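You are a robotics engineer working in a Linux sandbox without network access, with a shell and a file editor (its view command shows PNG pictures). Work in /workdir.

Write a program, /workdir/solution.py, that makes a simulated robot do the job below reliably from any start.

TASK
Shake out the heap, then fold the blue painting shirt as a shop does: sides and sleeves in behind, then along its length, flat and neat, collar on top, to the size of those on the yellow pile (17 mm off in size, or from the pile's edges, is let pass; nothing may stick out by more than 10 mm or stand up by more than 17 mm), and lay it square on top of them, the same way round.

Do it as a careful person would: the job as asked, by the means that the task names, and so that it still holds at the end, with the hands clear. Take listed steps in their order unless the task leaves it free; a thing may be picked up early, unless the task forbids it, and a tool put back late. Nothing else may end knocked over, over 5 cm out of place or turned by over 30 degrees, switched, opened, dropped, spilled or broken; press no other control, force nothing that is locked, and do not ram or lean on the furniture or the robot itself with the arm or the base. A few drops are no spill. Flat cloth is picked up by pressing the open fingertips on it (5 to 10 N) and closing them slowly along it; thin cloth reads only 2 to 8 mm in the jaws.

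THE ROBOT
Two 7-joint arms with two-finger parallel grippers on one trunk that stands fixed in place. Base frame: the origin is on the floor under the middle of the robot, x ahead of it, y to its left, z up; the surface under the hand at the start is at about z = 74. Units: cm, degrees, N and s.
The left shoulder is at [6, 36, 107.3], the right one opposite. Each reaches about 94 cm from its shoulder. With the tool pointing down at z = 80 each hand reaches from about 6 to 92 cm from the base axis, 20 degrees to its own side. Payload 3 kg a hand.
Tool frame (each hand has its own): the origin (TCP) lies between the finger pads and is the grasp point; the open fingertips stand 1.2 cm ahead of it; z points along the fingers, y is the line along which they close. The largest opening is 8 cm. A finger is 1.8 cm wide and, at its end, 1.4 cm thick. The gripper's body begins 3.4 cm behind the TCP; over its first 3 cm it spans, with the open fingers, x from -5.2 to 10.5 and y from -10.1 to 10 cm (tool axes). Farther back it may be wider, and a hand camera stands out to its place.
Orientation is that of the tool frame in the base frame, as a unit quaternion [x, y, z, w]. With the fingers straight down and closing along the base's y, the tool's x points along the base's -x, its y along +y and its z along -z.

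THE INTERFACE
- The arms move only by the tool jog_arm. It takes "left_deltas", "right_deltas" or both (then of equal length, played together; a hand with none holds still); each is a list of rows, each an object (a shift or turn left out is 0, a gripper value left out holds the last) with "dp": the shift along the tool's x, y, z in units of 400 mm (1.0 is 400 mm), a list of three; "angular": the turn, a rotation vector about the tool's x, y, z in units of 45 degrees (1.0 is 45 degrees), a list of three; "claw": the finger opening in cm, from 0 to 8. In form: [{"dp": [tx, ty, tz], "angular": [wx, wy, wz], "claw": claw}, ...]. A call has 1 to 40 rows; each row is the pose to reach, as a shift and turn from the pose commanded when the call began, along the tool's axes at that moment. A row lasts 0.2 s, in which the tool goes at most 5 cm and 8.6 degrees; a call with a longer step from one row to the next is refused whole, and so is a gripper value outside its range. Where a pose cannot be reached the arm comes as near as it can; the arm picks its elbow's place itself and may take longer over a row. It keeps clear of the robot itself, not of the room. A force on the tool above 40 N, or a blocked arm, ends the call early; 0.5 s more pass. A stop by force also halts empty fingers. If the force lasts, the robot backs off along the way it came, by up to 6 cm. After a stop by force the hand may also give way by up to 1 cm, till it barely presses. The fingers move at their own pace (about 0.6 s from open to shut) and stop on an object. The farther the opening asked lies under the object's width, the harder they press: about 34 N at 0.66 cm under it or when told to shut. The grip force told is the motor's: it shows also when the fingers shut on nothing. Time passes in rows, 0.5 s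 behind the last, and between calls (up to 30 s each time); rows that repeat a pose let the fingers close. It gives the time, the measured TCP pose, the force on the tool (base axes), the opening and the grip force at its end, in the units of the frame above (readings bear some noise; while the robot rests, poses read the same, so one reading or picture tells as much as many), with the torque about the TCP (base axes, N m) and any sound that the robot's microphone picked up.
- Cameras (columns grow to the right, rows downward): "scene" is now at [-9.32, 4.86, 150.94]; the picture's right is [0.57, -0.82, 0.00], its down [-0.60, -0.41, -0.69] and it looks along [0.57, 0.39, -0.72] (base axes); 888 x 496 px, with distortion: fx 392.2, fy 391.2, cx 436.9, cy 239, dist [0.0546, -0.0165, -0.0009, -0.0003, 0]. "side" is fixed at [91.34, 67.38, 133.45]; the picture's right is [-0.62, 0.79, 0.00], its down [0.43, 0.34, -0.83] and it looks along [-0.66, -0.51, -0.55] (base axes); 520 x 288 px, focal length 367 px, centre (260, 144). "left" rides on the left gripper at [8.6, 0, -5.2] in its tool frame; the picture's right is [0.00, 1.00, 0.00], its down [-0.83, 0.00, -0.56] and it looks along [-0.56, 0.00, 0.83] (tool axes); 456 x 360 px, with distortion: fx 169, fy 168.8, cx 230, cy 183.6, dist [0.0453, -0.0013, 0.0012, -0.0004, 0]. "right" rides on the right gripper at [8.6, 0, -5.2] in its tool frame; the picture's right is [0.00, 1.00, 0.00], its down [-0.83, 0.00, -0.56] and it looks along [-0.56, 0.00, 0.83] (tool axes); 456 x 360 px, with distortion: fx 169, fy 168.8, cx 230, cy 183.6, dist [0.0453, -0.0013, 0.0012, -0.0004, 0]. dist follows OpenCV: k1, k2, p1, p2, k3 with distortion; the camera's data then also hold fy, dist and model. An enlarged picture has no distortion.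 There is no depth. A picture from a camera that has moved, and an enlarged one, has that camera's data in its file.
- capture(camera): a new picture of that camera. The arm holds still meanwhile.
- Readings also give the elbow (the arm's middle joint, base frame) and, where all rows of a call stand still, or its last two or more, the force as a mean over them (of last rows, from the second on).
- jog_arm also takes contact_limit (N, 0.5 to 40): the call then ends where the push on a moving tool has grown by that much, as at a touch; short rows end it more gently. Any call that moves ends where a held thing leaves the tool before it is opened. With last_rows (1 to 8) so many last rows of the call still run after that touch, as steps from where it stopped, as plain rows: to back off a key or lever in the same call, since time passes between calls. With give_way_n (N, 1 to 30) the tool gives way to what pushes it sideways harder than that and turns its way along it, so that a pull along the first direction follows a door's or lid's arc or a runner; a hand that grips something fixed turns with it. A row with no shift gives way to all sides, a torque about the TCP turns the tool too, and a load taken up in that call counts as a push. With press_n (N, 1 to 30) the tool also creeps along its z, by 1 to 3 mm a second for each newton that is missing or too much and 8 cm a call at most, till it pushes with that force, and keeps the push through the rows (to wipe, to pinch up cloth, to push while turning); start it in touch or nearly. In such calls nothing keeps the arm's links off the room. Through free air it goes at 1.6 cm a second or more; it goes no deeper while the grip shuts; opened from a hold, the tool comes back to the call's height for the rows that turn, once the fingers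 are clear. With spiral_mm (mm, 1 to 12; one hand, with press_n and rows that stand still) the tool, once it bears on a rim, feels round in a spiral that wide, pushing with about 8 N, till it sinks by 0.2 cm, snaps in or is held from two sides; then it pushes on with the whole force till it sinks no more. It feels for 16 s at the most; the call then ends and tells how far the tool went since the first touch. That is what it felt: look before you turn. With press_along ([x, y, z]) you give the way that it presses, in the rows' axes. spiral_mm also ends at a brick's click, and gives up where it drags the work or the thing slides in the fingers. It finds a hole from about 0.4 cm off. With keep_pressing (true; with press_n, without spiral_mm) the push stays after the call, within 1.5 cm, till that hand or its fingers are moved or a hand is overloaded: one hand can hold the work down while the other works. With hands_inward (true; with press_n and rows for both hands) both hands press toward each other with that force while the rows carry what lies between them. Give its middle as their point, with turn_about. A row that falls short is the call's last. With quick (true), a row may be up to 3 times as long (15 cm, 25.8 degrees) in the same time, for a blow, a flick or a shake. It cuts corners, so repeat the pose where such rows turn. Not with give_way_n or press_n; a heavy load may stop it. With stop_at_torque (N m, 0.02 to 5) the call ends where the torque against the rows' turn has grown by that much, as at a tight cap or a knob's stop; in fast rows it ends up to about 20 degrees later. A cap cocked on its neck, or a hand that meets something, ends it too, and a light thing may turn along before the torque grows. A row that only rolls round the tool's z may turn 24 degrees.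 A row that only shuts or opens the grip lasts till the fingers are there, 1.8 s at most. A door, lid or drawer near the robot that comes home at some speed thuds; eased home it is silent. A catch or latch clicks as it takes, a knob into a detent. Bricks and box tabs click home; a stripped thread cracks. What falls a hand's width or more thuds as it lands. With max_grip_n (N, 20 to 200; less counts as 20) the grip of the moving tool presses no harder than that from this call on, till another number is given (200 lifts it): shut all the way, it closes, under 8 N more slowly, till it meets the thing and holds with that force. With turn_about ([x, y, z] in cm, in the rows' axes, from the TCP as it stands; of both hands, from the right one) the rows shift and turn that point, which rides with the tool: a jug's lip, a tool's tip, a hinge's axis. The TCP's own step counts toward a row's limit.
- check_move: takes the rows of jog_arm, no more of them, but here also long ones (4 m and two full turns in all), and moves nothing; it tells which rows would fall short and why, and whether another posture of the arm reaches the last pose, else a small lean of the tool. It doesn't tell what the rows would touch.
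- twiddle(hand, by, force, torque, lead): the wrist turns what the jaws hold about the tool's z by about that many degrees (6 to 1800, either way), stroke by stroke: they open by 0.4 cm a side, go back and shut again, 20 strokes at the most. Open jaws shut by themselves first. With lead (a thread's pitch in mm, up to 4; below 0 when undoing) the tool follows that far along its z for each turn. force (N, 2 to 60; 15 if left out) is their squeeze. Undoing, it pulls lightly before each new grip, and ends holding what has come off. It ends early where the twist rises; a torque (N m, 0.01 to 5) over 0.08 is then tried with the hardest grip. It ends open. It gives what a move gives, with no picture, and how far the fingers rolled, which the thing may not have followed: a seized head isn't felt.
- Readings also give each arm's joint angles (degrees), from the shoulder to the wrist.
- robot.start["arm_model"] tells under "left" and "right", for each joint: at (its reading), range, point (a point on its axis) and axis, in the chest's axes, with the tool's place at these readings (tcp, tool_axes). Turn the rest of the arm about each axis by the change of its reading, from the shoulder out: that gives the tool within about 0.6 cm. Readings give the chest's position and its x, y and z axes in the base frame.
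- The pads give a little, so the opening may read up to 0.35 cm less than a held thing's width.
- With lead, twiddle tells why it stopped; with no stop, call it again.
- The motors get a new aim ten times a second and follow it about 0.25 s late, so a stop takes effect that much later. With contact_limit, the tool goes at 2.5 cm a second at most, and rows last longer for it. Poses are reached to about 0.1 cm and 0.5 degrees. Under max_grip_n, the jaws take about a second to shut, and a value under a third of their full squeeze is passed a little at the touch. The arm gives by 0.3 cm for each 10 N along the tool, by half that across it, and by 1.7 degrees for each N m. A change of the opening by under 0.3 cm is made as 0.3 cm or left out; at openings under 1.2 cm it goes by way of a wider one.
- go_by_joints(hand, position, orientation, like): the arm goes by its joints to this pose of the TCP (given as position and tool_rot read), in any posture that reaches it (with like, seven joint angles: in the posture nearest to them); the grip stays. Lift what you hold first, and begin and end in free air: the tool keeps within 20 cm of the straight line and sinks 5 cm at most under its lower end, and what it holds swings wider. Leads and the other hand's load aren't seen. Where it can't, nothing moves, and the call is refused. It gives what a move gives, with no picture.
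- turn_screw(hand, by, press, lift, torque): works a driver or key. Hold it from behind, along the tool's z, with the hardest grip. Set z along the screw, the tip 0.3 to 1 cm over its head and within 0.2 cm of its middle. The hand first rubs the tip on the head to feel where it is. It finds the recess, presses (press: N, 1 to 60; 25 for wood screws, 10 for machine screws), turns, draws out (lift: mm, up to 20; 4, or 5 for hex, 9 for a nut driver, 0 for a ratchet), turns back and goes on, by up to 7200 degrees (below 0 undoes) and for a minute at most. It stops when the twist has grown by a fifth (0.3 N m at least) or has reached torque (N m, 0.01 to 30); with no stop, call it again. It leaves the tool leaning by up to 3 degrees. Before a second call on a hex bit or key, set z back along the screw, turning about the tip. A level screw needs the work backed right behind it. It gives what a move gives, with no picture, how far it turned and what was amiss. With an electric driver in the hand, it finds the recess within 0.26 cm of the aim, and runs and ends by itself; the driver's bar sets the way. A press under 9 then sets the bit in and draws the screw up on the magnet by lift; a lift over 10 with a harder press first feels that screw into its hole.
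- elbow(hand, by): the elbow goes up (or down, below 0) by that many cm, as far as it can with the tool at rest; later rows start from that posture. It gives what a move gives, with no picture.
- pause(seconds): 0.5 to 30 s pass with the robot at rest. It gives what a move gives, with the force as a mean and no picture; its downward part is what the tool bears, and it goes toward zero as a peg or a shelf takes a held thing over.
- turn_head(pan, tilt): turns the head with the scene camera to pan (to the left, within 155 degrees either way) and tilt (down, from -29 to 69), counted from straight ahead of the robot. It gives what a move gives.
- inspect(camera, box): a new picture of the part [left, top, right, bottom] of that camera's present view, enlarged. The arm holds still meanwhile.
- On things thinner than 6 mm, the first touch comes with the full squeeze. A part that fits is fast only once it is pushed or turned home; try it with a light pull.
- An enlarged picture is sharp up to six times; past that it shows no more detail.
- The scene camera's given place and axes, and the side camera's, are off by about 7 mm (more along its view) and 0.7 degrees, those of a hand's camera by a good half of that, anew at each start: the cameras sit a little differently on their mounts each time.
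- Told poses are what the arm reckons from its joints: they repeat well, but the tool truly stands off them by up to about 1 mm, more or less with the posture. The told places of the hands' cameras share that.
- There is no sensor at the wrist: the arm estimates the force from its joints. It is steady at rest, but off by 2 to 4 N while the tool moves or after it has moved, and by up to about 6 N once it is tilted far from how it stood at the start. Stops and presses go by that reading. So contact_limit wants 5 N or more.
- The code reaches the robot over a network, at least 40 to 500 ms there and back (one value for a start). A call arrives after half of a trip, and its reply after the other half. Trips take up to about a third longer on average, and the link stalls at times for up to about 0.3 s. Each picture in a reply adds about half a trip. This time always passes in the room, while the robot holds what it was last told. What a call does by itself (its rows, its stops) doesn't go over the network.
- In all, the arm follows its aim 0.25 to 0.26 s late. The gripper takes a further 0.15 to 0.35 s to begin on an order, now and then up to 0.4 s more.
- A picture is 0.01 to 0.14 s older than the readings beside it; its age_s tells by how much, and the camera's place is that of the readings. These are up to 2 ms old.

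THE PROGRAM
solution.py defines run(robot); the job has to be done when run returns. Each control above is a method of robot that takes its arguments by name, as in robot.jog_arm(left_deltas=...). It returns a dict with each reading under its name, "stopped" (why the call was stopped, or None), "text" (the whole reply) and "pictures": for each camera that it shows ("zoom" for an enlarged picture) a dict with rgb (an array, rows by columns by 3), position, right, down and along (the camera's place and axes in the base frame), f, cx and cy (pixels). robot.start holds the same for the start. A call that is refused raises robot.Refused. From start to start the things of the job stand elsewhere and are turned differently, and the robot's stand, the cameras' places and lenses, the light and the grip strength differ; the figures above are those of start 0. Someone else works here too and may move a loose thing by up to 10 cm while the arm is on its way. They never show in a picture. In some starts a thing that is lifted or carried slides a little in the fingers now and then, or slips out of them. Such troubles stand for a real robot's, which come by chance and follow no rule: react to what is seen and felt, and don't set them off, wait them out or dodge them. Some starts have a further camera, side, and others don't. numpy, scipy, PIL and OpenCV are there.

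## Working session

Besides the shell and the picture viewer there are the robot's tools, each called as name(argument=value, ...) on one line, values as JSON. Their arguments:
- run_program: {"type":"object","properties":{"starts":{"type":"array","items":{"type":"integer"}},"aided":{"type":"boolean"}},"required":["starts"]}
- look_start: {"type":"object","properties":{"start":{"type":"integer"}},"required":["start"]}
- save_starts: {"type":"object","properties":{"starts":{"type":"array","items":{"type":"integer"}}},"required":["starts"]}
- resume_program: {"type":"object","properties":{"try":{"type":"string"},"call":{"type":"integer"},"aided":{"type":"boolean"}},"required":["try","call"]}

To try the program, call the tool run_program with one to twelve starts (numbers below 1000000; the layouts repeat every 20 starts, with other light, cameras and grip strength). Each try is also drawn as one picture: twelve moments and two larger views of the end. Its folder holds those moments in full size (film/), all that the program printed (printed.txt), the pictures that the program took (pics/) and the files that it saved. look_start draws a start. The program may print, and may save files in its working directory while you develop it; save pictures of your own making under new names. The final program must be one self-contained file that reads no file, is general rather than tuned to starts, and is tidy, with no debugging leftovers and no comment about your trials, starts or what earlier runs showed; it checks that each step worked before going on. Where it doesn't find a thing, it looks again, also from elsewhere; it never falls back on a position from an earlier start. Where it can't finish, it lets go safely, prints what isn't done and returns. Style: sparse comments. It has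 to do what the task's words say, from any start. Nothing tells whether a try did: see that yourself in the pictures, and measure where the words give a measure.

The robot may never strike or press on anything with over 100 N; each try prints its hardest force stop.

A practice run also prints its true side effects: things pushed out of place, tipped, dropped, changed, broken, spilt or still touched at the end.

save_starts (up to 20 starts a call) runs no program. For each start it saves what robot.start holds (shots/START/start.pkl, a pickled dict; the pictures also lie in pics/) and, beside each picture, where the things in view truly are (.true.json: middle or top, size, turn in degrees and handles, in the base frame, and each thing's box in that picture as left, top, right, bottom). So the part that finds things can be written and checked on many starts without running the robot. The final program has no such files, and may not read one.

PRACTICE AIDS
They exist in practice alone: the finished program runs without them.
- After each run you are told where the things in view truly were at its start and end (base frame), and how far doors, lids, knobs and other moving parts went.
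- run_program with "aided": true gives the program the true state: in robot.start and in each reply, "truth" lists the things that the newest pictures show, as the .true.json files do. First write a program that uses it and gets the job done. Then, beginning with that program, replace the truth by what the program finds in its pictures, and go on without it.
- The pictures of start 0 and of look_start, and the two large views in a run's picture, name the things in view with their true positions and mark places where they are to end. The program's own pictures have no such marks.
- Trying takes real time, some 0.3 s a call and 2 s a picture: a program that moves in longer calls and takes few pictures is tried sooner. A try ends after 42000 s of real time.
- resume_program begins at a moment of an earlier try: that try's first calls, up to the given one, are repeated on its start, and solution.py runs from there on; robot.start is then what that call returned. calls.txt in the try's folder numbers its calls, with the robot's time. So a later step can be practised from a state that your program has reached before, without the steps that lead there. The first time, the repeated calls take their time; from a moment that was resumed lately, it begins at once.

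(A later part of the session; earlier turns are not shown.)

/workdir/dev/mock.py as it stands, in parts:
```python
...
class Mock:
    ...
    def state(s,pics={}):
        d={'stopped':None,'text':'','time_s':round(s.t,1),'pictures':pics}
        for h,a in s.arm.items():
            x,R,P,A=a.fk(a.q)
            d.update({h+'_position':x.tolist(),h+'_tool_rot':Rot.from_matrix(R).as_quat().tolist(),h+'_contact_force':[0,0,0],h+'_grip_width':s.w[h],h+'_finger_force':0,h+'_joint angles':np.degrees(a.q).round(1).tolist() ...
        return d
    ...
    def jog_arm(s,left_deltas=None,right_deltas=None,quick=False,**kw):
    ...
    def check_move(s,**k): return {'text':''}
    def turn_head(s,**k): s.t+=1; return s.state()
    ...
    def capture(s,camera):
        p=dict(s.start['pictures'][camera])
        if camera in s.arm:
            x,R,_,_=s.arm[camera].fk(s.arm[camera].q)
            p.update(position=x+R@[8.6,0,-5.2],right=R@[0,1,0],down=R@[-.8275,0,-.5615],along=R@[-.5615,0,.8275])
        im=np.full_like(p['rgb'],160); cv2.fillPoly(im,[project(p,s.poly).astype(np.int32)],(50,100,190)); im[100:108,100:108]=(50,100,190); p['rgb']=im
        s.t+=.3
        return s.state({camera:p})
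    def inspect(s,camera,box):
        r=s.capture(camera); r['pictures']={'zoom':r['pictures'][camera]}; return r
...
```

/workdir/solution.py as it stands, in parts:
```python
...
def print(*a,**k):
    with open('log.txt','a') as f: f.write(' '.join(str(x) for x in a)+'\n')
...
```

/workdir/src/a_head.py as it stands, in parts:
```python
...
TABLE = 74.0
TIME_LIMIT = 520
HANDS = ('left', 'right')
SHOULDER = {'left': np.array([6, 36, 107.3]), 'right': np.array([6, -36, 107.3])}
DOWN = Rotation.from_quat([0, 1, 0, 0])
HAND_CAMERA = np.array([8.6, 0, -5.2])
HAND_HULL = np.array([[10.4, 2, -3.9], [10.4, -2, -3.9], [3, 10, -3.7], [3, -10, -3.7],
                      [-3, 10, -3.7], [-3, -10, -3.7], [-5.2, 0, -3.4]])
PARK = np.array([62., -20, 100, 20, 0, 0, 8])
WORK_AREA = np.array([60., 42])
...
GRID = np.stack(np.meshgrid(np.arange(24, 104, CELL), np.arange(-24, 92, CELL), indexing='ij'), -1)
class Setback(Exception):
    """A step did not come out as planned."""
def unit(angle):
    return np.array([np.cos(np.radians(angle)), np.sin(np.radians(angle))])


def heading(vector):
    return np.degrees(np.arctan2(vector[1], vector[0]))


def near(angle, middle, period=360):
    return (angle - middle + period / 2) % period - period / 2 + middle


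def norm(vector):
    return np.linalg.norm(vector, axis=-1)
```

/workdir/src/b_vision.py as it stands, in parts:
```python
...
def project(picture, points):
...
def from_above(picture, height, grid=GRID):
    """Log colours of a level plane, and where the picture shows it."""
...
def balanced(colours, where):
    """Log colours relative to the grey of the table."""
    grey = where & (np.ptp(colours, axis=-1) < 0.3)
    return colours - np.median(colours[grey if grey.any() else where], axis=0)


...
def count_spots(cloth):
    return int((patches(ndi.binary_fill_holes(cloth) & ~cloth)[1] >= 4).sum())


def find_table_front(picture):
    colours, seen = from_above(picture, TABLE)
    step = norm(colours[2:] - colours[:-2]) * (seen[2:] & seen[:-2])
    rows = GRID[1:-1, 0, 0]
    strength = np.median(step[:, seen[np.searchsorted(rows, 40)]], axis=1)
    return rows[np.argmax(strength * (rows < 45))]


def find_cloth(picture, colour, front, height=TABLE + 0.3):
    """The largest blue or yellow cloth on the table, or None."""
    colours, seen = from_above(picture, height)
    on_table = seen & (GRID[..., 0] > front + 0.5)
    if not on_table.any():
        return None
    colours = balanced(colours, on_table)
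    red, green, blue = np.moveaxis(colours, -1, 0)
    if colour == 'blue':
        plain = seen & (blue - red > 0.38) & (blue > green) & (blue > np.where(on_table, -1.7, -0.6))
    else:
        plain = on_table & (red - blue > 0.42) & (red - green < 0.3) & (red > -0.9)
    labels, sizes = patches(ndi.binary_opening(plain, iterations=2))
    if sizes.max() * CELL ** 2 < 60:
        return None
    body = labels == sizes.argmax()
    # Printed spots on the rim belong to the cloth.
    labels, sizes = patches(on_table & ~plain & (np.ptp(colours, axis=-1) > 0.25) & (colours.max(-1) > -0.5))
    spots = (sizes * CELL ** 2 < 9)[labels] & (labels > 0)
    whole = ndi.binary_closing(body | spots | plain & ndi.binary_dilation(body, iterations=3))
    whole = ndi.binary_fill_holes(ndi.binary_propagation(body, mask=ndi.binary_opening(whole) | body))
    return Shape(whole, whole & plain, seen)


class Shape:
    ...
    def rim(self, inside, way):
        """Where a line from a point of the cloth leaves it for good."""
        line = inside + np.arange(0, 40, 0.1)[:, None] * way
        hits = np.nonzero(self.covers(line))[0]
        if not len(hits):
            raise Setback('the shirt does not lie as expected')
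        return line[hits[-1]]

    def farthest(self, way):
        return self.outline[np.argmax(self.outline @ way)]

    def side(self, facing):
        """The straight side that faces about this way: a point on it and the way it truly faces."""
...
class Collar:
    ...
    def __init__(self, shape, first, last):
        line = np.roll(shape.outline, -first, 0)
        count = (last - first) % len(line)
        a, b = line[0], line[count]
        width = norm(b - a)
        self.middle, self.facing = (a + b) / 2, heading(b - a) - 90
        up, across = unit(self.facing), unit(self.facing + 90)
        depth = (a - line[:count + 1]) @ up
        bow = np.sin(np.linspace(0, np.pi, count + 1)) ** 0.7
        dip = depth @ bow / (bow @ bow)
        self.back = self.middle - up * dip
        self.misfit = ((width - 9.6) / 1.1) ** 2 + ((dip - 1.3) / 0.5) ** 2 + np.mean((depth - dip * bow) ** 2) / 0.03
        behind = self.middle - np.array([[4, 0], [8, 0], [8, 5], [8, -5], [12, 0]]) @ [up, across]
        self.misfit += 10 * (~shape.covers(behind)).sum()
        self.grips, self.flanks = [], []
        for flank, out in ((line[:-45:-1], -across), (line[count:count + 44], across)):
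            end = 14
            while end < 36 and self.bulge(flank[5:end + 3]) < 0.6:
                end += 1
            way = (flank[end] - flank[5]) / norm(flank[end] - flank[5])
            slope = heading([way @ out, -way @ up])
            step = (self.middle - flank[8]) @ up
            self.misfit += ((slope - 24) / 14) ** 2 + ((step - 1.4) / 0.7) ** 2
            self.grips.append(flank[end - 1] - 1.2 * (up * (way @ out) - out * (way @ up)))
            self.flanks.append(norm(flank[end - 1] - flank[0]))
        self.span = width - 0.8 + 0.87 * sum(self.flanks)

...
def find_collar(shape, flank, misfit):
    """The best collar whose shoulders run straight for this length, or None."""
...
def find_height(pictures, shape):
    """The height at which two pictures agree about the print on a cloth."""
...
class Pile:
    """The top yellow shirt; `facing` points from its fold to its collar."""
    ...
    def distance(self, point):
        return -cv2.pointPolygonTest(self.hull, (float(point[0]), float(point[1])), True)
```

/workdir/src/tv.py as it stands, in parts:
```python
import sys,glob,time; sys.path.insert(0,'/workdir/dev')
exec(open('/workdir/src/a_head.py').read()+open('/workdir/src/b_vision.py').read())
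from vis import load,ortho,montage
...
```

View /workdir/dev/v.jpg

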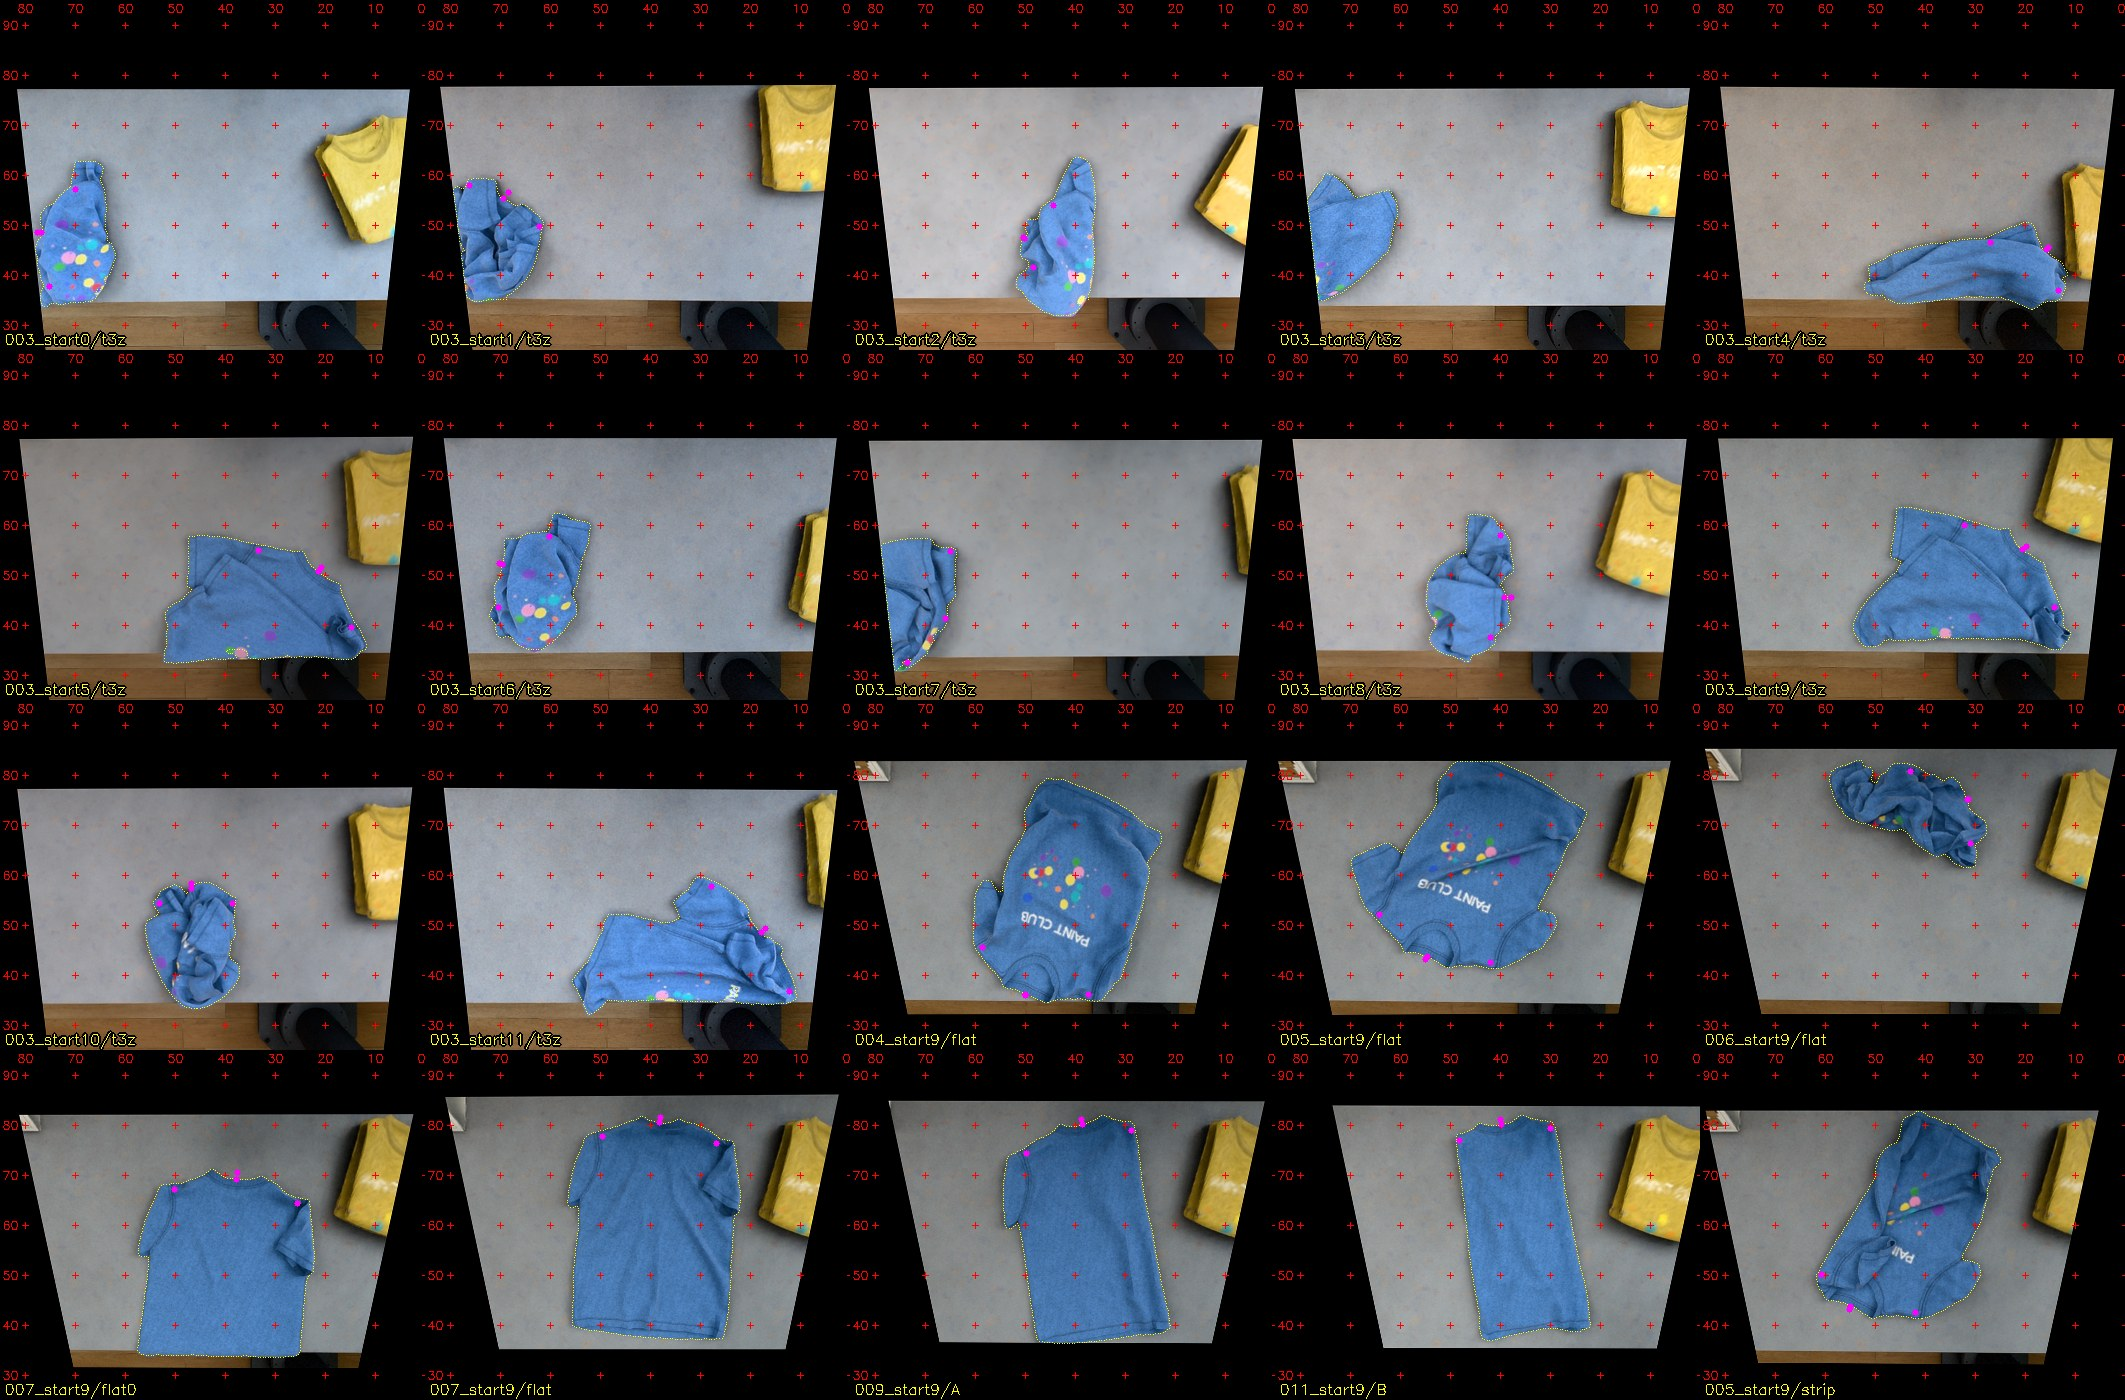

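```bash
cd /workdir/src; python - <<'E'
s=open('b_vision.py').read()
a=s.index('def find_table_front'); b=s.index('def find_cloth')
s=s[:a]+'''def find_table_front(picture):
    colours, seen = from_above(picture, TABLE)
    other = norm(balanced(colours, seen & (GRID[..., 0] > 45))) > 0.35
    beyond = ((other & seen).sum(1) > 0.7 * seen.sum(1)) & (GRID[:, 0, 0] < 45)
    if not beyond.any():
        raise Setback('the front edge of the table is not in view')
    return GRID[beyond, 0, 0].max()


'''+s[b:]
s=s.replace('while end < 36','while end < 34')
open('b_vision.py','w').write(s)
E
cat > c_motion.py <<'E'
# ---------------------------------------------------------------- moving

def attitude(pose):
    yaw, lean_x, lean_y = np.radians(pose[3:6])
    return Rotation.from_rotvec([lean_y, -lean_x, 0]) * Rotation.from_rotvec([0, 0, yaw]) * DOWN


def tips_at(point, height, yaw, lean=(0, 0), opening=0.0):
    """The pose that has the fingertips around a point, with their lowest edge at this height."""
    pose = np.r_[point, 0, yaw, lean, opening].astype(float)
    axes = attitude(pose).as_matrix()
    pose[:2] -= 0.9 * axes[:2, 2]
    pose[2] = height + np.abs(axes[2]) @ (0.9, opening / 2 + 1.4, 1.2)
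    return pose


def shifted(pose, way=(0, 0), up=0.0, opening=None):
    pose = pose + np.r_[way, up, 0, 0, 0, 0]
    if opening is not None:
        pose[6] = opening
    return pose


def stretch(hand, pose):
    """Distance from shoulder to wrist; the arm is straight at about 71.7."""
    axis = attitude(pose).apply([0, 0, 1])
    arm = pose[:3] - 21 * axis - SHOULDER[hand]
    return np.hypot(norm(arm - (arm @ axis) * axis) - 8.8, arm @ axis)


def outward(hand, point):
    return heading(point[:2] - SHOULDER[hand][:2])


def easy_yaw(hand, point, yaw):
    """Of the two yaws that close along the same line, the one in the middle of the wrist's range."""
    return near(yaw, outward(hand, point) + (30 if hand == 'right' else -30), 180)


def turn_between(a, b):
    return abs(b[3] - a[3]) + norm(b[4:6] - a[4:6])


class Arms:
    """Moves the hands in step through keys: dicts of a pose per hand and, if wanted, a 'step' per row."""

    def __init__(self, robot):
        self.robot = robot
        self.pose = {hand: np.r_[np.zeros(6), robot.start[hand + '_grip_width']] for hand in HANDS}
        self.read(robot.start)

    def read(self, reply):
        self.state = reply
        for hand in HANDS:
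            turn = Rotation.from_quat(reply[hand + '_tool_rot'])
            axis = turn.apply([0, 0, 1])
            lean = np.degrees(np.arctan2(norm(axis[:2]), -axis[2])) * unit(heading(axis))
            yaw = -(attitude(np.r_[0, 0, 0, 0, lean]).inv() * turn).as_rotvec(degrees=True)[2]
            old = self.pose[hand]
            self.pose[hand] = np.r_[reply[hand + '_position'], near(yaw, old[3]), lean, old[6]]

    def grip(self, hand):
        return self.state[hand + '_grip_width']

    def holds(self, hand):
        return self.pose[hand][6] == 0 and self.grip(hand) > 0.08

    def trace(self, keys, coarse=False):
        paths = {hand: [self.pose[hand]] for hand in HANDS if any(hand in key for key in keys)}
        for key in keys:
            step, turn = (30, 45) if coarse else (key.get('step', 4.6), 8.4)
            legs = [(path, key.get(hand, path[-1])) for hand, path in paths.items()]
            count = max(int(max(norm(end[:3] - path[-1][:3]) / step, turn_between(path[-1], end) / turn)) + 1
                        for path, end in legs)
            for path, end in legs:
                leg = np.linspace(path[-1], end, count + 1)[1:]
                leg[:, 6] = end[6]
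                path.extend(leg)
        return {hand: path[1:] for hand, path in paths.items()}

    def rows(self, paths):
        calls = {}
        for hand, path in paths.items():
            start = self.pose[hand]
            back, opening, turn = attitude(start).inv(), start[6], np.zeros(3)
            rows = calls[hand + '_deltas'] = []
            for pose in path:
                short = (back * attitude(pose)).as_rotvec(degrees=True)
                turn = min(short, short * (1 - 360 / max(norm(short), 1e-6)), key=lambda way: norm(way - turn))
                rows.append({'dp': (back.apply(pose[:3] - start[:3]) / 40).tolist(), 'angular': (turn / 45).tolist()})
                if pose[6] != opening:
                    opening = rows[-1]['claw'] = float(pose[6])
        return calls

    def reaches(self, keys):
        paths = {hand: path[:40] for hand, path in self.trace(keys, coarse=True).items()}
        return 'every row is in reach' in self.robot.check_move(**self.rows(paths))['text']

    def jog(self, paths, **options):
        reply = self.robot.jog_arm(**self.rows(paths), **options)
        for hand, path in paths.items():
            self.pose[hand] = path[-1]
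        self.read(reply)
        if reply['stopped']:
            raise Setback(f"a move was stopped: {reply['stopped']}")

    def move(self, *keys, holding=()):
        paths = self.trace(keys)
        while any(paths.values()):
            count = min(sum(turn_between(self.pose[hand], pose) < 165 for pose in path[:40])
                        for hand, path in paths.items())
            self.jog({hand: path[:count] for hand, path in paths.items()})
            for hand, path in paths.items():
                if norm(self.pose[hand][:3] - path[count - 1][:3]) > 1.5:
                    raise Setback(f'the {hand} hand fell short')
            paths = {hand: path[count:] for hand, path in paths.items()}
        self.check(holding)

    def check(self, hands):
        for hand in hands:
            if not self.holds(hand):
                raise Setback(f'the {hand} hand has no hold of the cloth')

    def shake(self, hands, depth, times):
        paths = {hand: [shifted(self.pose[hand], up=-depth), self.pose[hand]] * times + [self.pose[hand]] * 2
                 for hand in hands}
        self.jog(paths, quick=True)
        self.check(hands)

    def pinch(self, hands, force=7, slowly=False, creep=None):
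        """Presses the open fingertips on the cloth and shuts them; creep keeps one finger where it is."""
        count = int((max(self.pose[hand][6] for hand in hands) - 1.2) / 0.5) if slowly else 0
        paths = {}
        for hand in hands:
            pose = self.pose[hand]
            way = (creep or {}).get(hand, np.zeros(2))
            openings = [pose[6]] * (2 if slowly else 3) + list(np.linspace(pose[6], 1.2, count + 1)[1:]) + [0]
            paths[hand] = [shifted(pose, way * (pose[6] - max(opening, 0.6)) / 2, 0, opening) for opening in openings]
        self.jog(paths, press_n=force)
        self.check(hands)

    def release(self, sweeps, opening=4.0, rise=8):
        """Opens, strokes the pinched ridge flat and rises."""
        low = {}
        for hand in sweeps:
            pose = self.pose[hand]
            low[hand] = shifted(pose, up=abs(attitude(pose).as_matrix()[2, 1]) * opening / 2, opening=opening)
        self.move(low, *({hand: shifted(low[hand], sweep * part, up) for hand, sweep in sweeps.items()}
                         for part, up in ((0.5, 0), (1, 0), (1, rise))))

    def untwist(self, hand):
        """Brings an elbow that has drifted sideways back up."""
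        if abs(self.state[hand + '_joint angles'][2]) > 60:
            self.read(self.robot.go_by_joints(
                hand=hand, position=self.state[hand + '_position'], orientation=self.state[hand + '_tool_rot'],
                like=self.robot.start[hand + '_joint angles']))


E
cat > d_job.py <<'E'
# ---------------------------------------------------------------- the job

class Job:
    def __init__(self, robot):
        self.robot = robot
        self.arms = Arms(robot)
        self.camera_error = np.zeros(2)
        self.front = self.pile = None

    # ---- room around the hands

    def surface(self, point, margin=0.0):
        return self.pile.top if self.pile and self.pile.distance(point) < margin else TABLE

    def clearance(self, pose):
        return min(point[2] - self.surface(point, 0.3) for point in pose[:3] + attitude(pose).apply(HAND_HULL))

    def carry(self, hand, point, height, yaw, lean=(0, 0)):
        """A pose for the closed hand, leaning as far as reach needs and high enough to touch nothing."""
        for extra in range(0, 70, 3):
            pose = tips_at(point, height, yaw, lean + extra * unit(outward(hand, point)))
            if stretch(hand, pose) < 70.2:
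                break
        return shifted(pose, up=max(0, 0.5 - self.clearance(pose)))

    def grips(self, hand, point, yaw, opening, tilt=0, twists=(0, -15, 15, -30, 30)):
        """Poses that pinch at a point, best first; the hand tilts only about the line it closes along."""
        found = []
        for twist in twists:
            for lean in sorted(range(-34, 23), key=lambda lean: abs(lean - tilt)):
                pose = tips_at(point, self.surface(point) + 0.3, yaw + twist, lean * unit(yaw + twist), opening)
                if stretch(hand, pose) < 71 and self.clearance(pose) > 0.1:
                    found.append((abs(twist) + abs(lean - tilt), pose))
                    break
        return [pose for _, pose in sorted(found, key=lambda option: option[0])]

    def descend(self, plans, gap=0.7):
        """Brings the open hands down on the grips of the first plan that is in reach; returns its rest."""
        for grips, rest in plans:
            low = {hand: pose - np.r_[attitude(pose).apply([0, 0, gap]), 0, 0, 0, 0] for hand, pose in grips.items()}
            # The right hand gets under the left forearm before that comes down.
            high = {hand: shifted(pose, up=24 if hand == 'left' and len(low) > 1 else 7) for hand, pose in low.items()}
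            for hand, pose in high.items():
                while stretch(hand, pose) > 71:
                    pose[:2] -= unit(outward(hand, pose))
            if self.arms.reaches([high, low, grips, *rest]):
                self.arms.move(high, low)
                return rest
        raise Setback('the hands cannot reach the next grip')

    def withdraw(self):
        """Takes the empty hands up and out of each other's way."""
        left, right = (self.arms.pose[hand] for hand in HANDS)
        key = {'left': shifted(left, up=max(0, 96 - left[2]), opening=8)}
        if norm(right[:3] - PARK[:3]) > 3:
            key['right'] = shifted(right, (PARK[:2] - right[:2]) / 4, max(0, 88 - right[2]), 8)
        while stretch('left', key['left']) > 70.5:
            key['left'][:2] -= unit(outward('left', left))
        return key

    # ---- looking

    def look(self, point, height=48, yaw=0):
        """An enlarged picture by the left hand from above a point, with the right hand parked."""
        pose = np.r_[point, TABLE + height, yaw, -19 * unit(yaw), 8].astype(float)
        pose[:3] -= attitude(pose).apply(HAND_CAMERA)
        while stretch('left', pose) > 70:
            pose[:2] -= 0.5 * unit(outward('left', pose))
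        self.arms.move(self.withdraw(), {'left': pose, 'right': PARK})
        for hand in HANDS:
            self.arms.untwist(hand)
        return self.corrected(self.robot.inspect(camera='left', box=[88, 8, 372, 232])['pictures']['zoom'])

    def corrected(self, picture):
        shift = self.camera_error @ [picture['right'], picture['down']]
        return dict(picture, position=np.asarray(picture['position']) + shift)

    def wide_views(self):
        yield self.corrected(self.robot.capture(camera='left')['pictures']['left'])
        yield self.robot.capture(camera='scene')['pictures']['scene']

    def survey(self):
        """Finds the table's edge, the offset of the hand camera and the pile."""
        self.robot.turn_head(pan=28, tilt=40)
        turned, straight = (self.look(WORK_AREA - (3, 0), yaw=yaw) for yaw in (-180, 0))
        heaps = [find_cloth(picture, 'blue', find_table_front(straight), TABLE + 2) for picture in (turned, straight)]
        if all(heaps) and norm(heaps[0].centre - heaps[1].centre) < 2.5:
            error = (heaps[0].centre - heaps[1].centre) / 2
            self.camera_error = np.linalg.solve(np.array([straight['right'], straight['down']])[:, :2].T, error)
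        self.front = find_table_front(self.corrected(straight))
        for wide in self.wide_views():
            rough = find_cloth(wide, 'yellow', self.front, TABLE + 3)
            if rough:
                close = self.look(rough.centre, 36)
                shape = find_cloth(close, 'yellow', self.front, TABLE + 3)
                if shape:
                    return self.measure_pile(close, find_height([wide, close], shape))
        raise Setback('the yellow pile is not in view')

    def measure_pile(self, picture, top):
        for _ in range(3):
            shape = find_cloth(picture, 'yellow', self.front, top - 1.1)
            if shape and not shape.cut_off:
                self.pile = Pile(shape, top)
                return
            shape = shape or next(filter(None, (find_cloth(wide, 'yellow', self.front, top)
                                                for wide in self.wide_views())), None)
            if not shape:
                break
            picture = self.look(shape.centre, 38)
        raise Setback('the yellow pile is not in view')

    def see_pile(self):
        self.measure_pile(self.look(self.pile.centre, 36), self.pile.top)

    def see_shirt(self, point=WORK_AREA):
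        for _ in range(3):
            shirt = find_cloth(self.look(point), 'blue', self.front)
            if shirt and not shirt.cut_off:
                return shirt
            rough = next(filter(None, (find_cloth(wide, 'blue', self.front) for wide in self.wide_views())), None)
            if not rough:
                break
            point = (rough.points.min(0) + rough.points.max(0)) / 2
        if not shirt:
            raise Setback('the blue shirt is not in view')
        return shirt

    # ---- shaking out

    def pick(self, hand, tip, inward, gap=1.2):
        point = tip + 1.5 * unit(inward)
        yaw = easy_yaw(hand, point, inward + 90)
        grips = self.grips(hand, point, yaw, 5.5, twists=(0, -25, 25, -50, 50, -80, 80))
        self.descend((({hand: grip}, []) for grip in grips), gap)
        self.arms.pinch([hand])

    def trail(self, watch):
        """Shakes the shirt by the left hand and drags it out, so that its farthest tip trails behind."""
        start, end = np.array([self.front + 7.5, 24]), np.array([self.front + 29, 71])
        while self.pile.distance(start) < 9:
            start[1] += 1
        left = self.arms.pose['left']
        self.arms.move({'left': shifted(left, up=14)}, {'left': tips_at(start, TABLE + 57, 0, (15, 0))},
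                       holding=['left'])
        self.arms.shake(['left'], 12, 3)
        keys = [{'left': tips_at(start + (end - start) * part, TABLE + height, 0), 'step': 4}
                for part, height in ((0.03, 51), (0.5, 24), (1, 3))]
        if watch:
            keys[-1]['right'] = np.r_[start + (2, -4), TABLE + 26, 55, 0, 0, 8]
        self.arms.move(*keys, holding=['left'])
        return end

    def trailing_tip(self):
        for _ in range(2):
            held = self.arms.pose['left']
            shirt = find_cloth(self.robot.capture(camera='right')['pictures']['right'], 'blue', self.front)
            if not shirt:
                return None
            tip, inward = shirt.tip(lambda points: (points - held[:2]) @ unit(heading(held[:2] - shirt.centre) + 180), 0)
            if tip[0] > self.front + 2.5:
                return tip, inward
            self.arms.move({'left': shifted(held, (6, 0))}, holding=['left'])
        return None

    def shake_out(self, tip, inward, is_corner):
        """Gets the shirt by two opposite ends, shakes it and lays it down; returns where these ends lie."""
        for _ in range(4):
            self.pick('left', tip, inward, gap=1.2 if is_corner else 2)
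            end = self.trail(watch=is_corner)
            found = is_corner and self.trailing_tip()
            if found and norm(found[0] - end) > 43 and norm(found[0] - SHOULDER['right'][:2]) < 81:
                self.pick('right', *found)
                return self.lay_diagonal()
            self.arms.release({'left': np.zeros(2)})
            tip, inward = self.see_shirt(WORK_AREA + (-3, 5)).tip(lambda points: norm(points - end), self.front)
            is_corner = True
        raise Setback('the shirt stays bunched')

    def lay_diagonal(self):
        span = norm(self.arms.pose['left'][:2] - self.arms.pose['right'][:2]) - 3.5
        end = np.array([self.front + 3.5, 27])

        def hold(point, height, way=84):
            return {'right': self.carry('right', point, TABLE + height, 55, 12 * unit(55)),
                    'left': self.carry('left', point + span * unit(way), TABLE + height, 0)}

        self.arms.move(hold(end + (8, -1), 14, 70), hold(end + (14, -4), 42), holding=HANDS)
        self.arms.shake(HANDS, 12, 2)
        self.arms.move(hold(end + (27, -4), 34, 88), dict(hold(end, 2), step=3.5), holding=HANDS)
        self.arms.release({hand: np.zeros(2) for hand in HANDS})
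        return end, end + span * unit(84)

    def hem_corner(self, shirt, collar, ends):
        """On the shirt as laid by its ends, the tip that is most likely a corner of the hem."""
        way = heading(ends[1] - ends[0])
        apex = shirt.farthest(unit(way - 90))
        if (apex - ends[0]) @ unit(way - 90) > 34:
            goal = apex
        elif collar:
            goal = max(ends, key=lambda end: norm(end - collar.middle))
        else:
            goal = min(ends, key=lambda end: norm(end - apex))
        return shirt.tip(lambda points: points @ unit(heading(goal - shirt.centre)) - 0.3 * norm(points - goal), self.front)

    # ---- laying out by the shoulders

    def shoulder_hold(self, span, point, height, way, apart=8, lean=(0, 0)):
        return {'right': self.carry('right', point, TABLE + height, way, apart * unit(way) + lean),
                'left': self.carry('left', point + span * unit(way), TABLE + height, way - 180, -apart * unit(way))}

    def shoulder_plans(self, collar, right_near):
        right, left = sorted(collar.grips, key=lambda point: norm(point - right_near))
        way = near(heading(left - right), 100)
        show = np.array([self.front + 19.5, 25])
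        rest = [self.shoulder_hold(collar.span, right, 8, way + np.clip(82 - way, -15, 15)),
                self.shoulder_hold(collar.span, (right + show) / 2, 27, (way + 2 * 82) / 3),
                self.shoulder_hold(collar.span, show, 47, 82)]
        return [({'right': r, 'left': l}, rest) for tilt in (6, 18)
                for r in self.grips('right', right, way, 4, tilt)[:3]
                for l in self.grips('left', left, way - 180, 4, tilt)[:1]]

    def take_shoulders(self, plans):
        """Holds the shirt up by its shoulders and shakes it; tells whether its front faces the robot."""
        rest = self.descend(plans)
        self.arms.pinch(HANDS)
        self.arms.move(*rest, holding=HANDS)
        self.arms.shake(HANDS, 10, 2)
        picture = self.robot.capture(camera='scene')['pictures']['scene']
        left, right = (self.arms.pose[hand][:3] for hand in HANDS)
        chest = project(picture, np.array([left, right, right - (0, 0, 36), left - (0, 0, 36)]))
        inside = cv2.fillConvexPoly(np.zeros(picture['rgb'].shape[:2], np.uint8), chest.astype(np.int32), 1) > 0
        colours = balanced(np.log(picture['rgb'].astype(np.float32) + 8), ~inside)
        return count_spots(ndi.binary_dilation(inside, iterations=8) & (colours[..., 2] - colours[..., 0] > 0.45)) >= 4

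    def turn_round(self, span):
        """Lays the shirt down crosswise, so that the hands can swap shoulders; returns the far one's place."""
        for y in np.arange(22, 34, 0.5):
            x = min(self.front + 4.5, SHOULDER['right'][0] + np.sqrt(82.5 ** 2 - (y + 36) ** 2) - span)
            end = np.array([max(x, self.front + 2), y])
            if min(self.pile.distance(end + (along, 0)) for along in range(0, 26, 3)) > 6:
                break
        for way, lean in product((0, 10), (30, 45)):
            keys = [self.shoulder_hold(span, end + (0, back), height, way + turn, 8, lean * tilt * unit(80))
                    for back, height, turn, tilt in ((20, 38, 15, 1), (15, 19, 0, 1), (0, 2, 0, 0.3))]
            if self.arms.reaches(keys):
                self.arms.move(*keys, holding=HANDS)
                self.arms.release({hand: np.zeros(2) for hand in HANDS})
                return end + span * unit(way)
        raise Setback('the shirt cannot be turned round')

    def lay_flat(self, span):
        """Draws the shirt face up over the table's edge, then by the neck until the hem is on the table."""
        y = np.clip(self.pile.hull[:, 0, 1].max() + 5, 22, 29)
        end = np.array([SHOULDER['right'][0] + np.sqrt(84 ** 2 - (y + 36) ** 2), y])
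        start = np.array([self.front - 5.5, y + 2.5])
        course = ((start, 45), (start, 31), (start + (end - start) * 0.65, 9), (end, 1.8))
        self.arms.move(*(dict(self.shoulder_hold(span, point, height, 87, 12), step=4) for point, height in course),
                       holding=HANDS)
        self.arms.release({hand: np.zeros(2) for hand in HANDS}, rise=5)
        for _ in range(3):
            shirt = self.see_shirt(WORK_AREA - (0, 4))
            collar = find_collar(shirt, 0, 16)
            if not collar or abs(near(collar.facing, 0)) > 30:
                raise Setback('the shirt does not lie flat')
            if shirt.points[:, 0].min() > self.front + 1:
                return shirt, collar
            on_table = collar.middle[0] - self.front
            self.tug(collar.back - 1.5 * unit(collar.facing), max(2 * self.pile.length + 2.5 - on_table, 4))
        raise Setback('the hem hangs over the edge')

    def tug(self, point, distance):
        self.descend(({'left': grip}, []) for grip in self.grips('left', point, -90, 4))
        self.arms.pinch(['left'])
        self.arms.move(*(dict(left=self.carry('left', point + (distance * part, 0), TABLE + height, -90), step=2.5)
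                         for part, height in ((0.2, 1.5), (0.8, 1.5), (1, 0.7))), holding=['left'])
        self.arms.release({'left': np.zeros(2)}, rise=6)

    # ---- folding

    def fold_behind(self, shirt, line, goal, side, height, inward):
        """Lifts the shirt along a line from hem to shoulder and lays it again with the outer part under it."""
        way = heading(line[1] - line[0])
        along = unit(way)
        hem = shirt.rim(line[0], -along) + 3.3 * along
        shoulder = shirt.rim(line[1], along) - 1.3 * along
        span = norm(shoulder - hem) + 0.6
        end, end_way = goal(hem, way)
        out = unit(end_way + 90 * side)
        top = end - out * inward

        def hold(point, lift, way, twist, right, left=0):
            return {'right': self.carry('right', point, TABLE + lift, way + twist, right * unit(way + 90)),
                    'left': self.carry('left', point + span * unit(way), TABLE + lift, way, left * unit(way + 90))}

        def plans():
            for (right, left), grip in product(((45, 10), (45, -20), (60, 0)),
                                               self.grips('right', hem - 1.6 * along, way + 85, 3.8, 6)[:2]):
                twist = grip[3] - way
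                rest = [hold(hem - out, 3, way, twist, 10),
                        hold((hem + top) / 2, 0.7 * height, (way + end_way) / 2, twist, 0.6 * right, 0.6 * left),
                        hold(top, height, end_way, twist, right, left),
                        dict(hold(end - 6 * out, 4.5, end_way, twist, 20), step=3),
                        dict(hold(end, 1.3, end_way, twist, 10), step=2)]
                for other in self.grips('left', shoulder, way, 3.5)[:1]:
                    yield {'right': grip, 'left': other}, rest

        rest = self.descend(plans())
        self.arms.pinch(HANDS, 9, slowly=True, creep={'right': along})
        self.arms.move(*rest, holding=HANDS)
        self.arms.release({'left': 2 * out, 'right': -2 * unit(end_way)}, 3.5)

    def strip_site(self):
        """Hem corner and direction for the first folded edge: clear of the pile, and within the right arm's reach."""
        sites = []
        for way, y in product(range(0, 16, 2), np.arange(19, 32, 0.5)):
            corner = np.array([self.front + 2.5 + self.pile.width * unit(way)[1], y])
            if min(self.pile.distance(corner + along * unit(way)) for along in range(0, 46, 2)) > 2:
                hem, middle = (norm(corner + a * unit(way) + b * unit(way + 90) - SHOULDER['right'][:2])
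                               for a, b in ((2, self.pile.width - 1.5), (self.pile.length - 2, 2)))
                sites.append((max(hem - 3, middle), way, corner))
        if not sites:
            raise Setback('there is no room beside the pile')
        _, way, corner = min(sites, key=lambda site: site[0])
        return corner, way

    def fold_sides(self, shirt, collar):
        width = self.pile.width
        way = heading(collar.middle - shirt.centre)
        corners = [shirt.farthest(unit(way + turn)) for turn in (135, -135)]
        hem = np.mean(corners, axis=0)
        way, length = heading(collar.middle - hem), norm(collar.middle - hem)
        if norm(corners[0] - corners[1]) < 1.45 * width or length < 1.75 * self.pile.length:
            raise Setback('the shirt does not lie flat')
        if count_spots(shirt.plain) < 4:
            raise Setback('the shirt lies face down')
        along, across = unit(way), unit(way + 90)
        corner, site = self.strip_site()
        line = [hem + 8 * along - (width / 2 - 1.3) * across, collar.middle - 10 * along - (width / 2 - 0.9) * across]
        self.fold_behind(shirt, line, lambda *_: (corner + 3.3 * unit(site) + 1.2 * unit(site + 90), site), -1, 24, 27)

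        shirt = self.see_shirt(corner + 23 * unit(site) + 12 * unit(site + 90))
        point, facing = shirt.side(site - 90)
        along, across = unit(facing + 90), -unit(facing)
        if np.percentile((shirt.points - point) @ across, 0.2) < -1:
            raise Setback('the first side is not folded in')
        point = point + along * ((shirt.centre - point) @ along)
        line = [point - 13 * along + (width - 1.6) * across, point + 13 * along + (width - 1) * across]
        self.fold_behind(shirt, line, lambda hem, way: (hem + 0.5 * across, way), 1, 16, 15)
        return point + width / 2 * across, facing + 90

    def measure_strip(self, middle, way):
        """The middle of the line for the last fold, the strip's direction and its width there."""
        shirt = self.see_shirt(middle)
        (a, facing_a), (b, facing_b) = shirt.side(way - 90), shirt.side(way + 90)
        way = (facing_a + facing_b) / 2
        along, across = unit(way), unit(way + 90)
        local = (shirt.outline - (a + b) / 2) @ np.array([along, across]).T
        if abs(np.ptp(local[:, 1]) - self.pile.width) > 2.6:
            raise Setback('the sides are not folded to the size of the pile')
        middle = (a + b) / 2 + (local[:, 0].max() - self.pile.length - 0.9) * along
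        a, b = shirt.rim(middle, -across), shirt.rim(middle, across)
        return (a + b) / 2, way, norm(b - a)

    def lay_on_pile(self, middle, way, width):
        """Lifts the strip by its middle and lays it on the pile with the lower half under the collar's half."""
        pile, reach = self.pile, width / 2 - 2
        ahead = unit(pile.facing)

        def hold(point, height, way, twist, lean, apart):
            across = unit(way + 90)
            return {'right': self.carry('right', point - (reach + 0.2) * across, height, way + 90 + twist,
                                        apart[0] * across + lean * unit(way)),
                    'left': self.carry('left', point + (reach + 0.2) * across, height, way - 90,
                                       -apart[1] * across + lean * unit(way))}

        def plans():
            rights = self.grips('right', middle - reach * unit(way + 90), way + 90, 7.2, 15, (0, -10, -20, -35, 15))
            for (lean, last), right in product(((25, 35), (25, 22), (15, 10)), rights[:3]):
                twist, tilt = right[3] - way - 90, norm(right[4:6])
                apart = (tilt, np.clip(30 - tilt, 8, 21))
                rest = [hold(middle, TABLE + 5, way, twist, 0, apart),
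                        hold(middle, pile.top + 25, way, twist, lean / 2, (15, 15))]
                for place, height, tip, step in ((pile.length / 2, 25, lean, 4), (pile.length / 2 + 1.3, 21, lean, 3),
                                                 (-3, 6.5, lean, 3), (2.4 - pile.length / 2, 1.3, last, 2)):
                    rest.append(dict(hold(pile.centre + place * ahead, pile.top + height, pile.facing, twist / 2, tip,
                                          (15, 15)), step=step))
                for left in self.grips('left', middle + reach * unit(way + 90), way - 90, 7.2, apart[1])[:1]:
                    yield {'right': right, 'left': left}, rest

        rest = self.descend(plans())
        self.arms.pinch(HANDS, 10, slowly=True)
        self.arms.move(*rest[:3], holding=HANDS)
        self.robot.capture(camera='scene')
        self.arms.move(*rest[3:], holding=HANDS)
        held = dict(self.arms.pose)
        self.arms.move(*({hand: shifted(held[hand], -back * ahead, up, 3) for hand in HANDS}
                         for back, up in ((0, 0.5), (1.5, 1), (3, 2), (4, 9))))

    def check_result(self):
        pile = self.pile
        shirt = find_cloth(self.look(pile.centre, 36), 'blue', self.front, pile.top + 1)
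        if not shirt:
            return 'the shirt is not on the pile'
        local = (shirt.outline - pile.centre) @ np.array([unit(pile.facing), unit(pile.facing + 90)]).T
        over = np.r_[local.max(0), -local.min(0)] - np.tile([pile.length, pile.width], 2) / 2
        if np.abs(over).max() > 1.7 or np.abs(over[:2] + over[2:]).max() > 1.7:
            return f'the edges lie {np.round(over, 1)} cm off those of the pile'
        return None

    # ---- the whole

    def let_go(self):
        """Puts down whatever the hands hold, on the free part of the table."""
        held = [hand for hand in HANDS if self.arms.holds(hand)]
        pose = dict(self.arms.pose)
        free = {hand: shifted(pose[hand], up=max(0, 86 - pose[hand][2]), opening=8) for hand in HANDS if hand not in held}
        if free:
            self.arms.move(free)
        if held and max(pose[hand][2] for hand in held) > self.surface(pose[held[0]], -99) + 5:
            way = np.array([48, 27 if 'right' in held else 45]) - pose[held[-1]][:2]
            away = {'right': PARK} if held == ['left'] else {'left': np.r_[55, 62, 105, 0, 0, 0, 8.]} if held == ['right'] else {}
            self.arms.move(dict(away, **{hand: shifted(pose[hand], up=max(0, 100 - pose[hand][2])) for hand in held}),
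                           *({hand: self.carry(hand, pose[hand][:2] + way, TABLE + height, pose[hand][3]) for hand in held}
                             for height in (34, 8)))
        if held:
            self.arms.release({hand: np.zeros(2) for hand in held})

    def work(self):
        ends, right_near = None, None
        while self.arms.state['time_s'] < TIME_LIMIT:
            try:
                shirt = self.see_shirt()
                collar = find_collar(shirt, 6.3, 7)
                plans = collar and self.shoulder_plans(collar, SHOULDER['right'][:2] if right_near is None else right_near)
                known, ends, right_near = ends, None, None
                if not plans and known:
                    ends = self.shake_out(*self.hem_corner(shirt, collar, known), is_corner=True)
                elif not plans:
                    ends = self.shake_out(*shirt.tip(lambda points: norm(points - shirt.centre), self.front), is_corner=False)
                elif not self.take_shoulders(plans):
                    right_near = self.turn_round(collar.span)
                else:
                    middle, way = self.fold_sides(*self.lay_flat(collar.span))
                    self.see_pile()
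                    self.lay_on_pile(*self.measure_strip(middle, way))
                    return self.check_result()
            except Setback as setback:
                print(f'Starting again, as {setback}.')
                self.let_go()
        return 'the shirt could not be laid out and folded in time'


def run(robot):
    job = Job(robot)
    try:
        job.survey()
        fault = job.work()
    except (Setback, robot.Refused) as trouble:
        fault = str(trouble)
        job.arms.move(job.withdraw())
    print(f'Not done: {fault}.' if fault else 'The folded shirt lies on the pile.')
E
cat > build.sh <<'E'
#!/bin/bash
cd /workdir/src; cat a_head.py b_vision.py c_motion.py d_job.py "$@" > /workdir/solution.py
E
chmod +x build.sh; ./build.sh; python tv.py | cut -c1-60 | head -12; grep -h -A3 -i "check\|OK?" /workdir/runs/008_start9/log.txt | cut -c1-700 | head -30
```

```text
003_start0/t3z 34.6 0.49 True 10 (np.float64(10.2), array([8
003_start1/t3z 34.8 0.27 True 0 (np.float64(15.4), array([5.
003_start2/t3z 35.2 0.22 False 3 (np.float64(16.3), array([5
003_start3/t3z 33.8 0.18 True 3 None
003_start4/t3z 35.0 0.31 False 0 (np.float64(29.8), array([3
003_start5/t3z 34.2 0.3 False 1 (np.float64(1.1), array([8.2
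003_start6/t3z 34.4 0.28 False 9 (np.float64(15.6), array([8
003_start7/t3z 33.4 0.33 True 1 (np.float64(17.1), array([6.
003_start8/t3z 34.6 0.29 False 0 (np.float64(17.2), array([4
003_start9/t3z 34.4 0.28 False 2 (np.float64(1.7), array([8.
003_start10/t3z 34.2 0.29 False 6 (np.float64(19.0), array([
003_start11/t3z 34.4 0.29 False 2 (np.float64(8.5), array([8
CHECK A down right hand would fall short: row 8, 9 (row 8: the arm would meet the other arm; short by 2.6 cm and 2.0 degrees; another posture of the arm reaches the last pose)Traceback (most recent call last):
  File "/workdir/src/tv.py", line 17, in <module>
    print(f,round(find_table_front(pic),1),round(t,2),sh.cut_off,count_spots(sh.plain),c and (round(c.misfit,1),np.round(c.flanks,1),round(c.span,1),round(norm(c.grips[0]-c.grips[1]),1)))
                  ~~~~~~~~~~~~~~~~^^^^^
  File "<string>", line 95, in find_table_front
Setback: the front edge of the table is not in view
```

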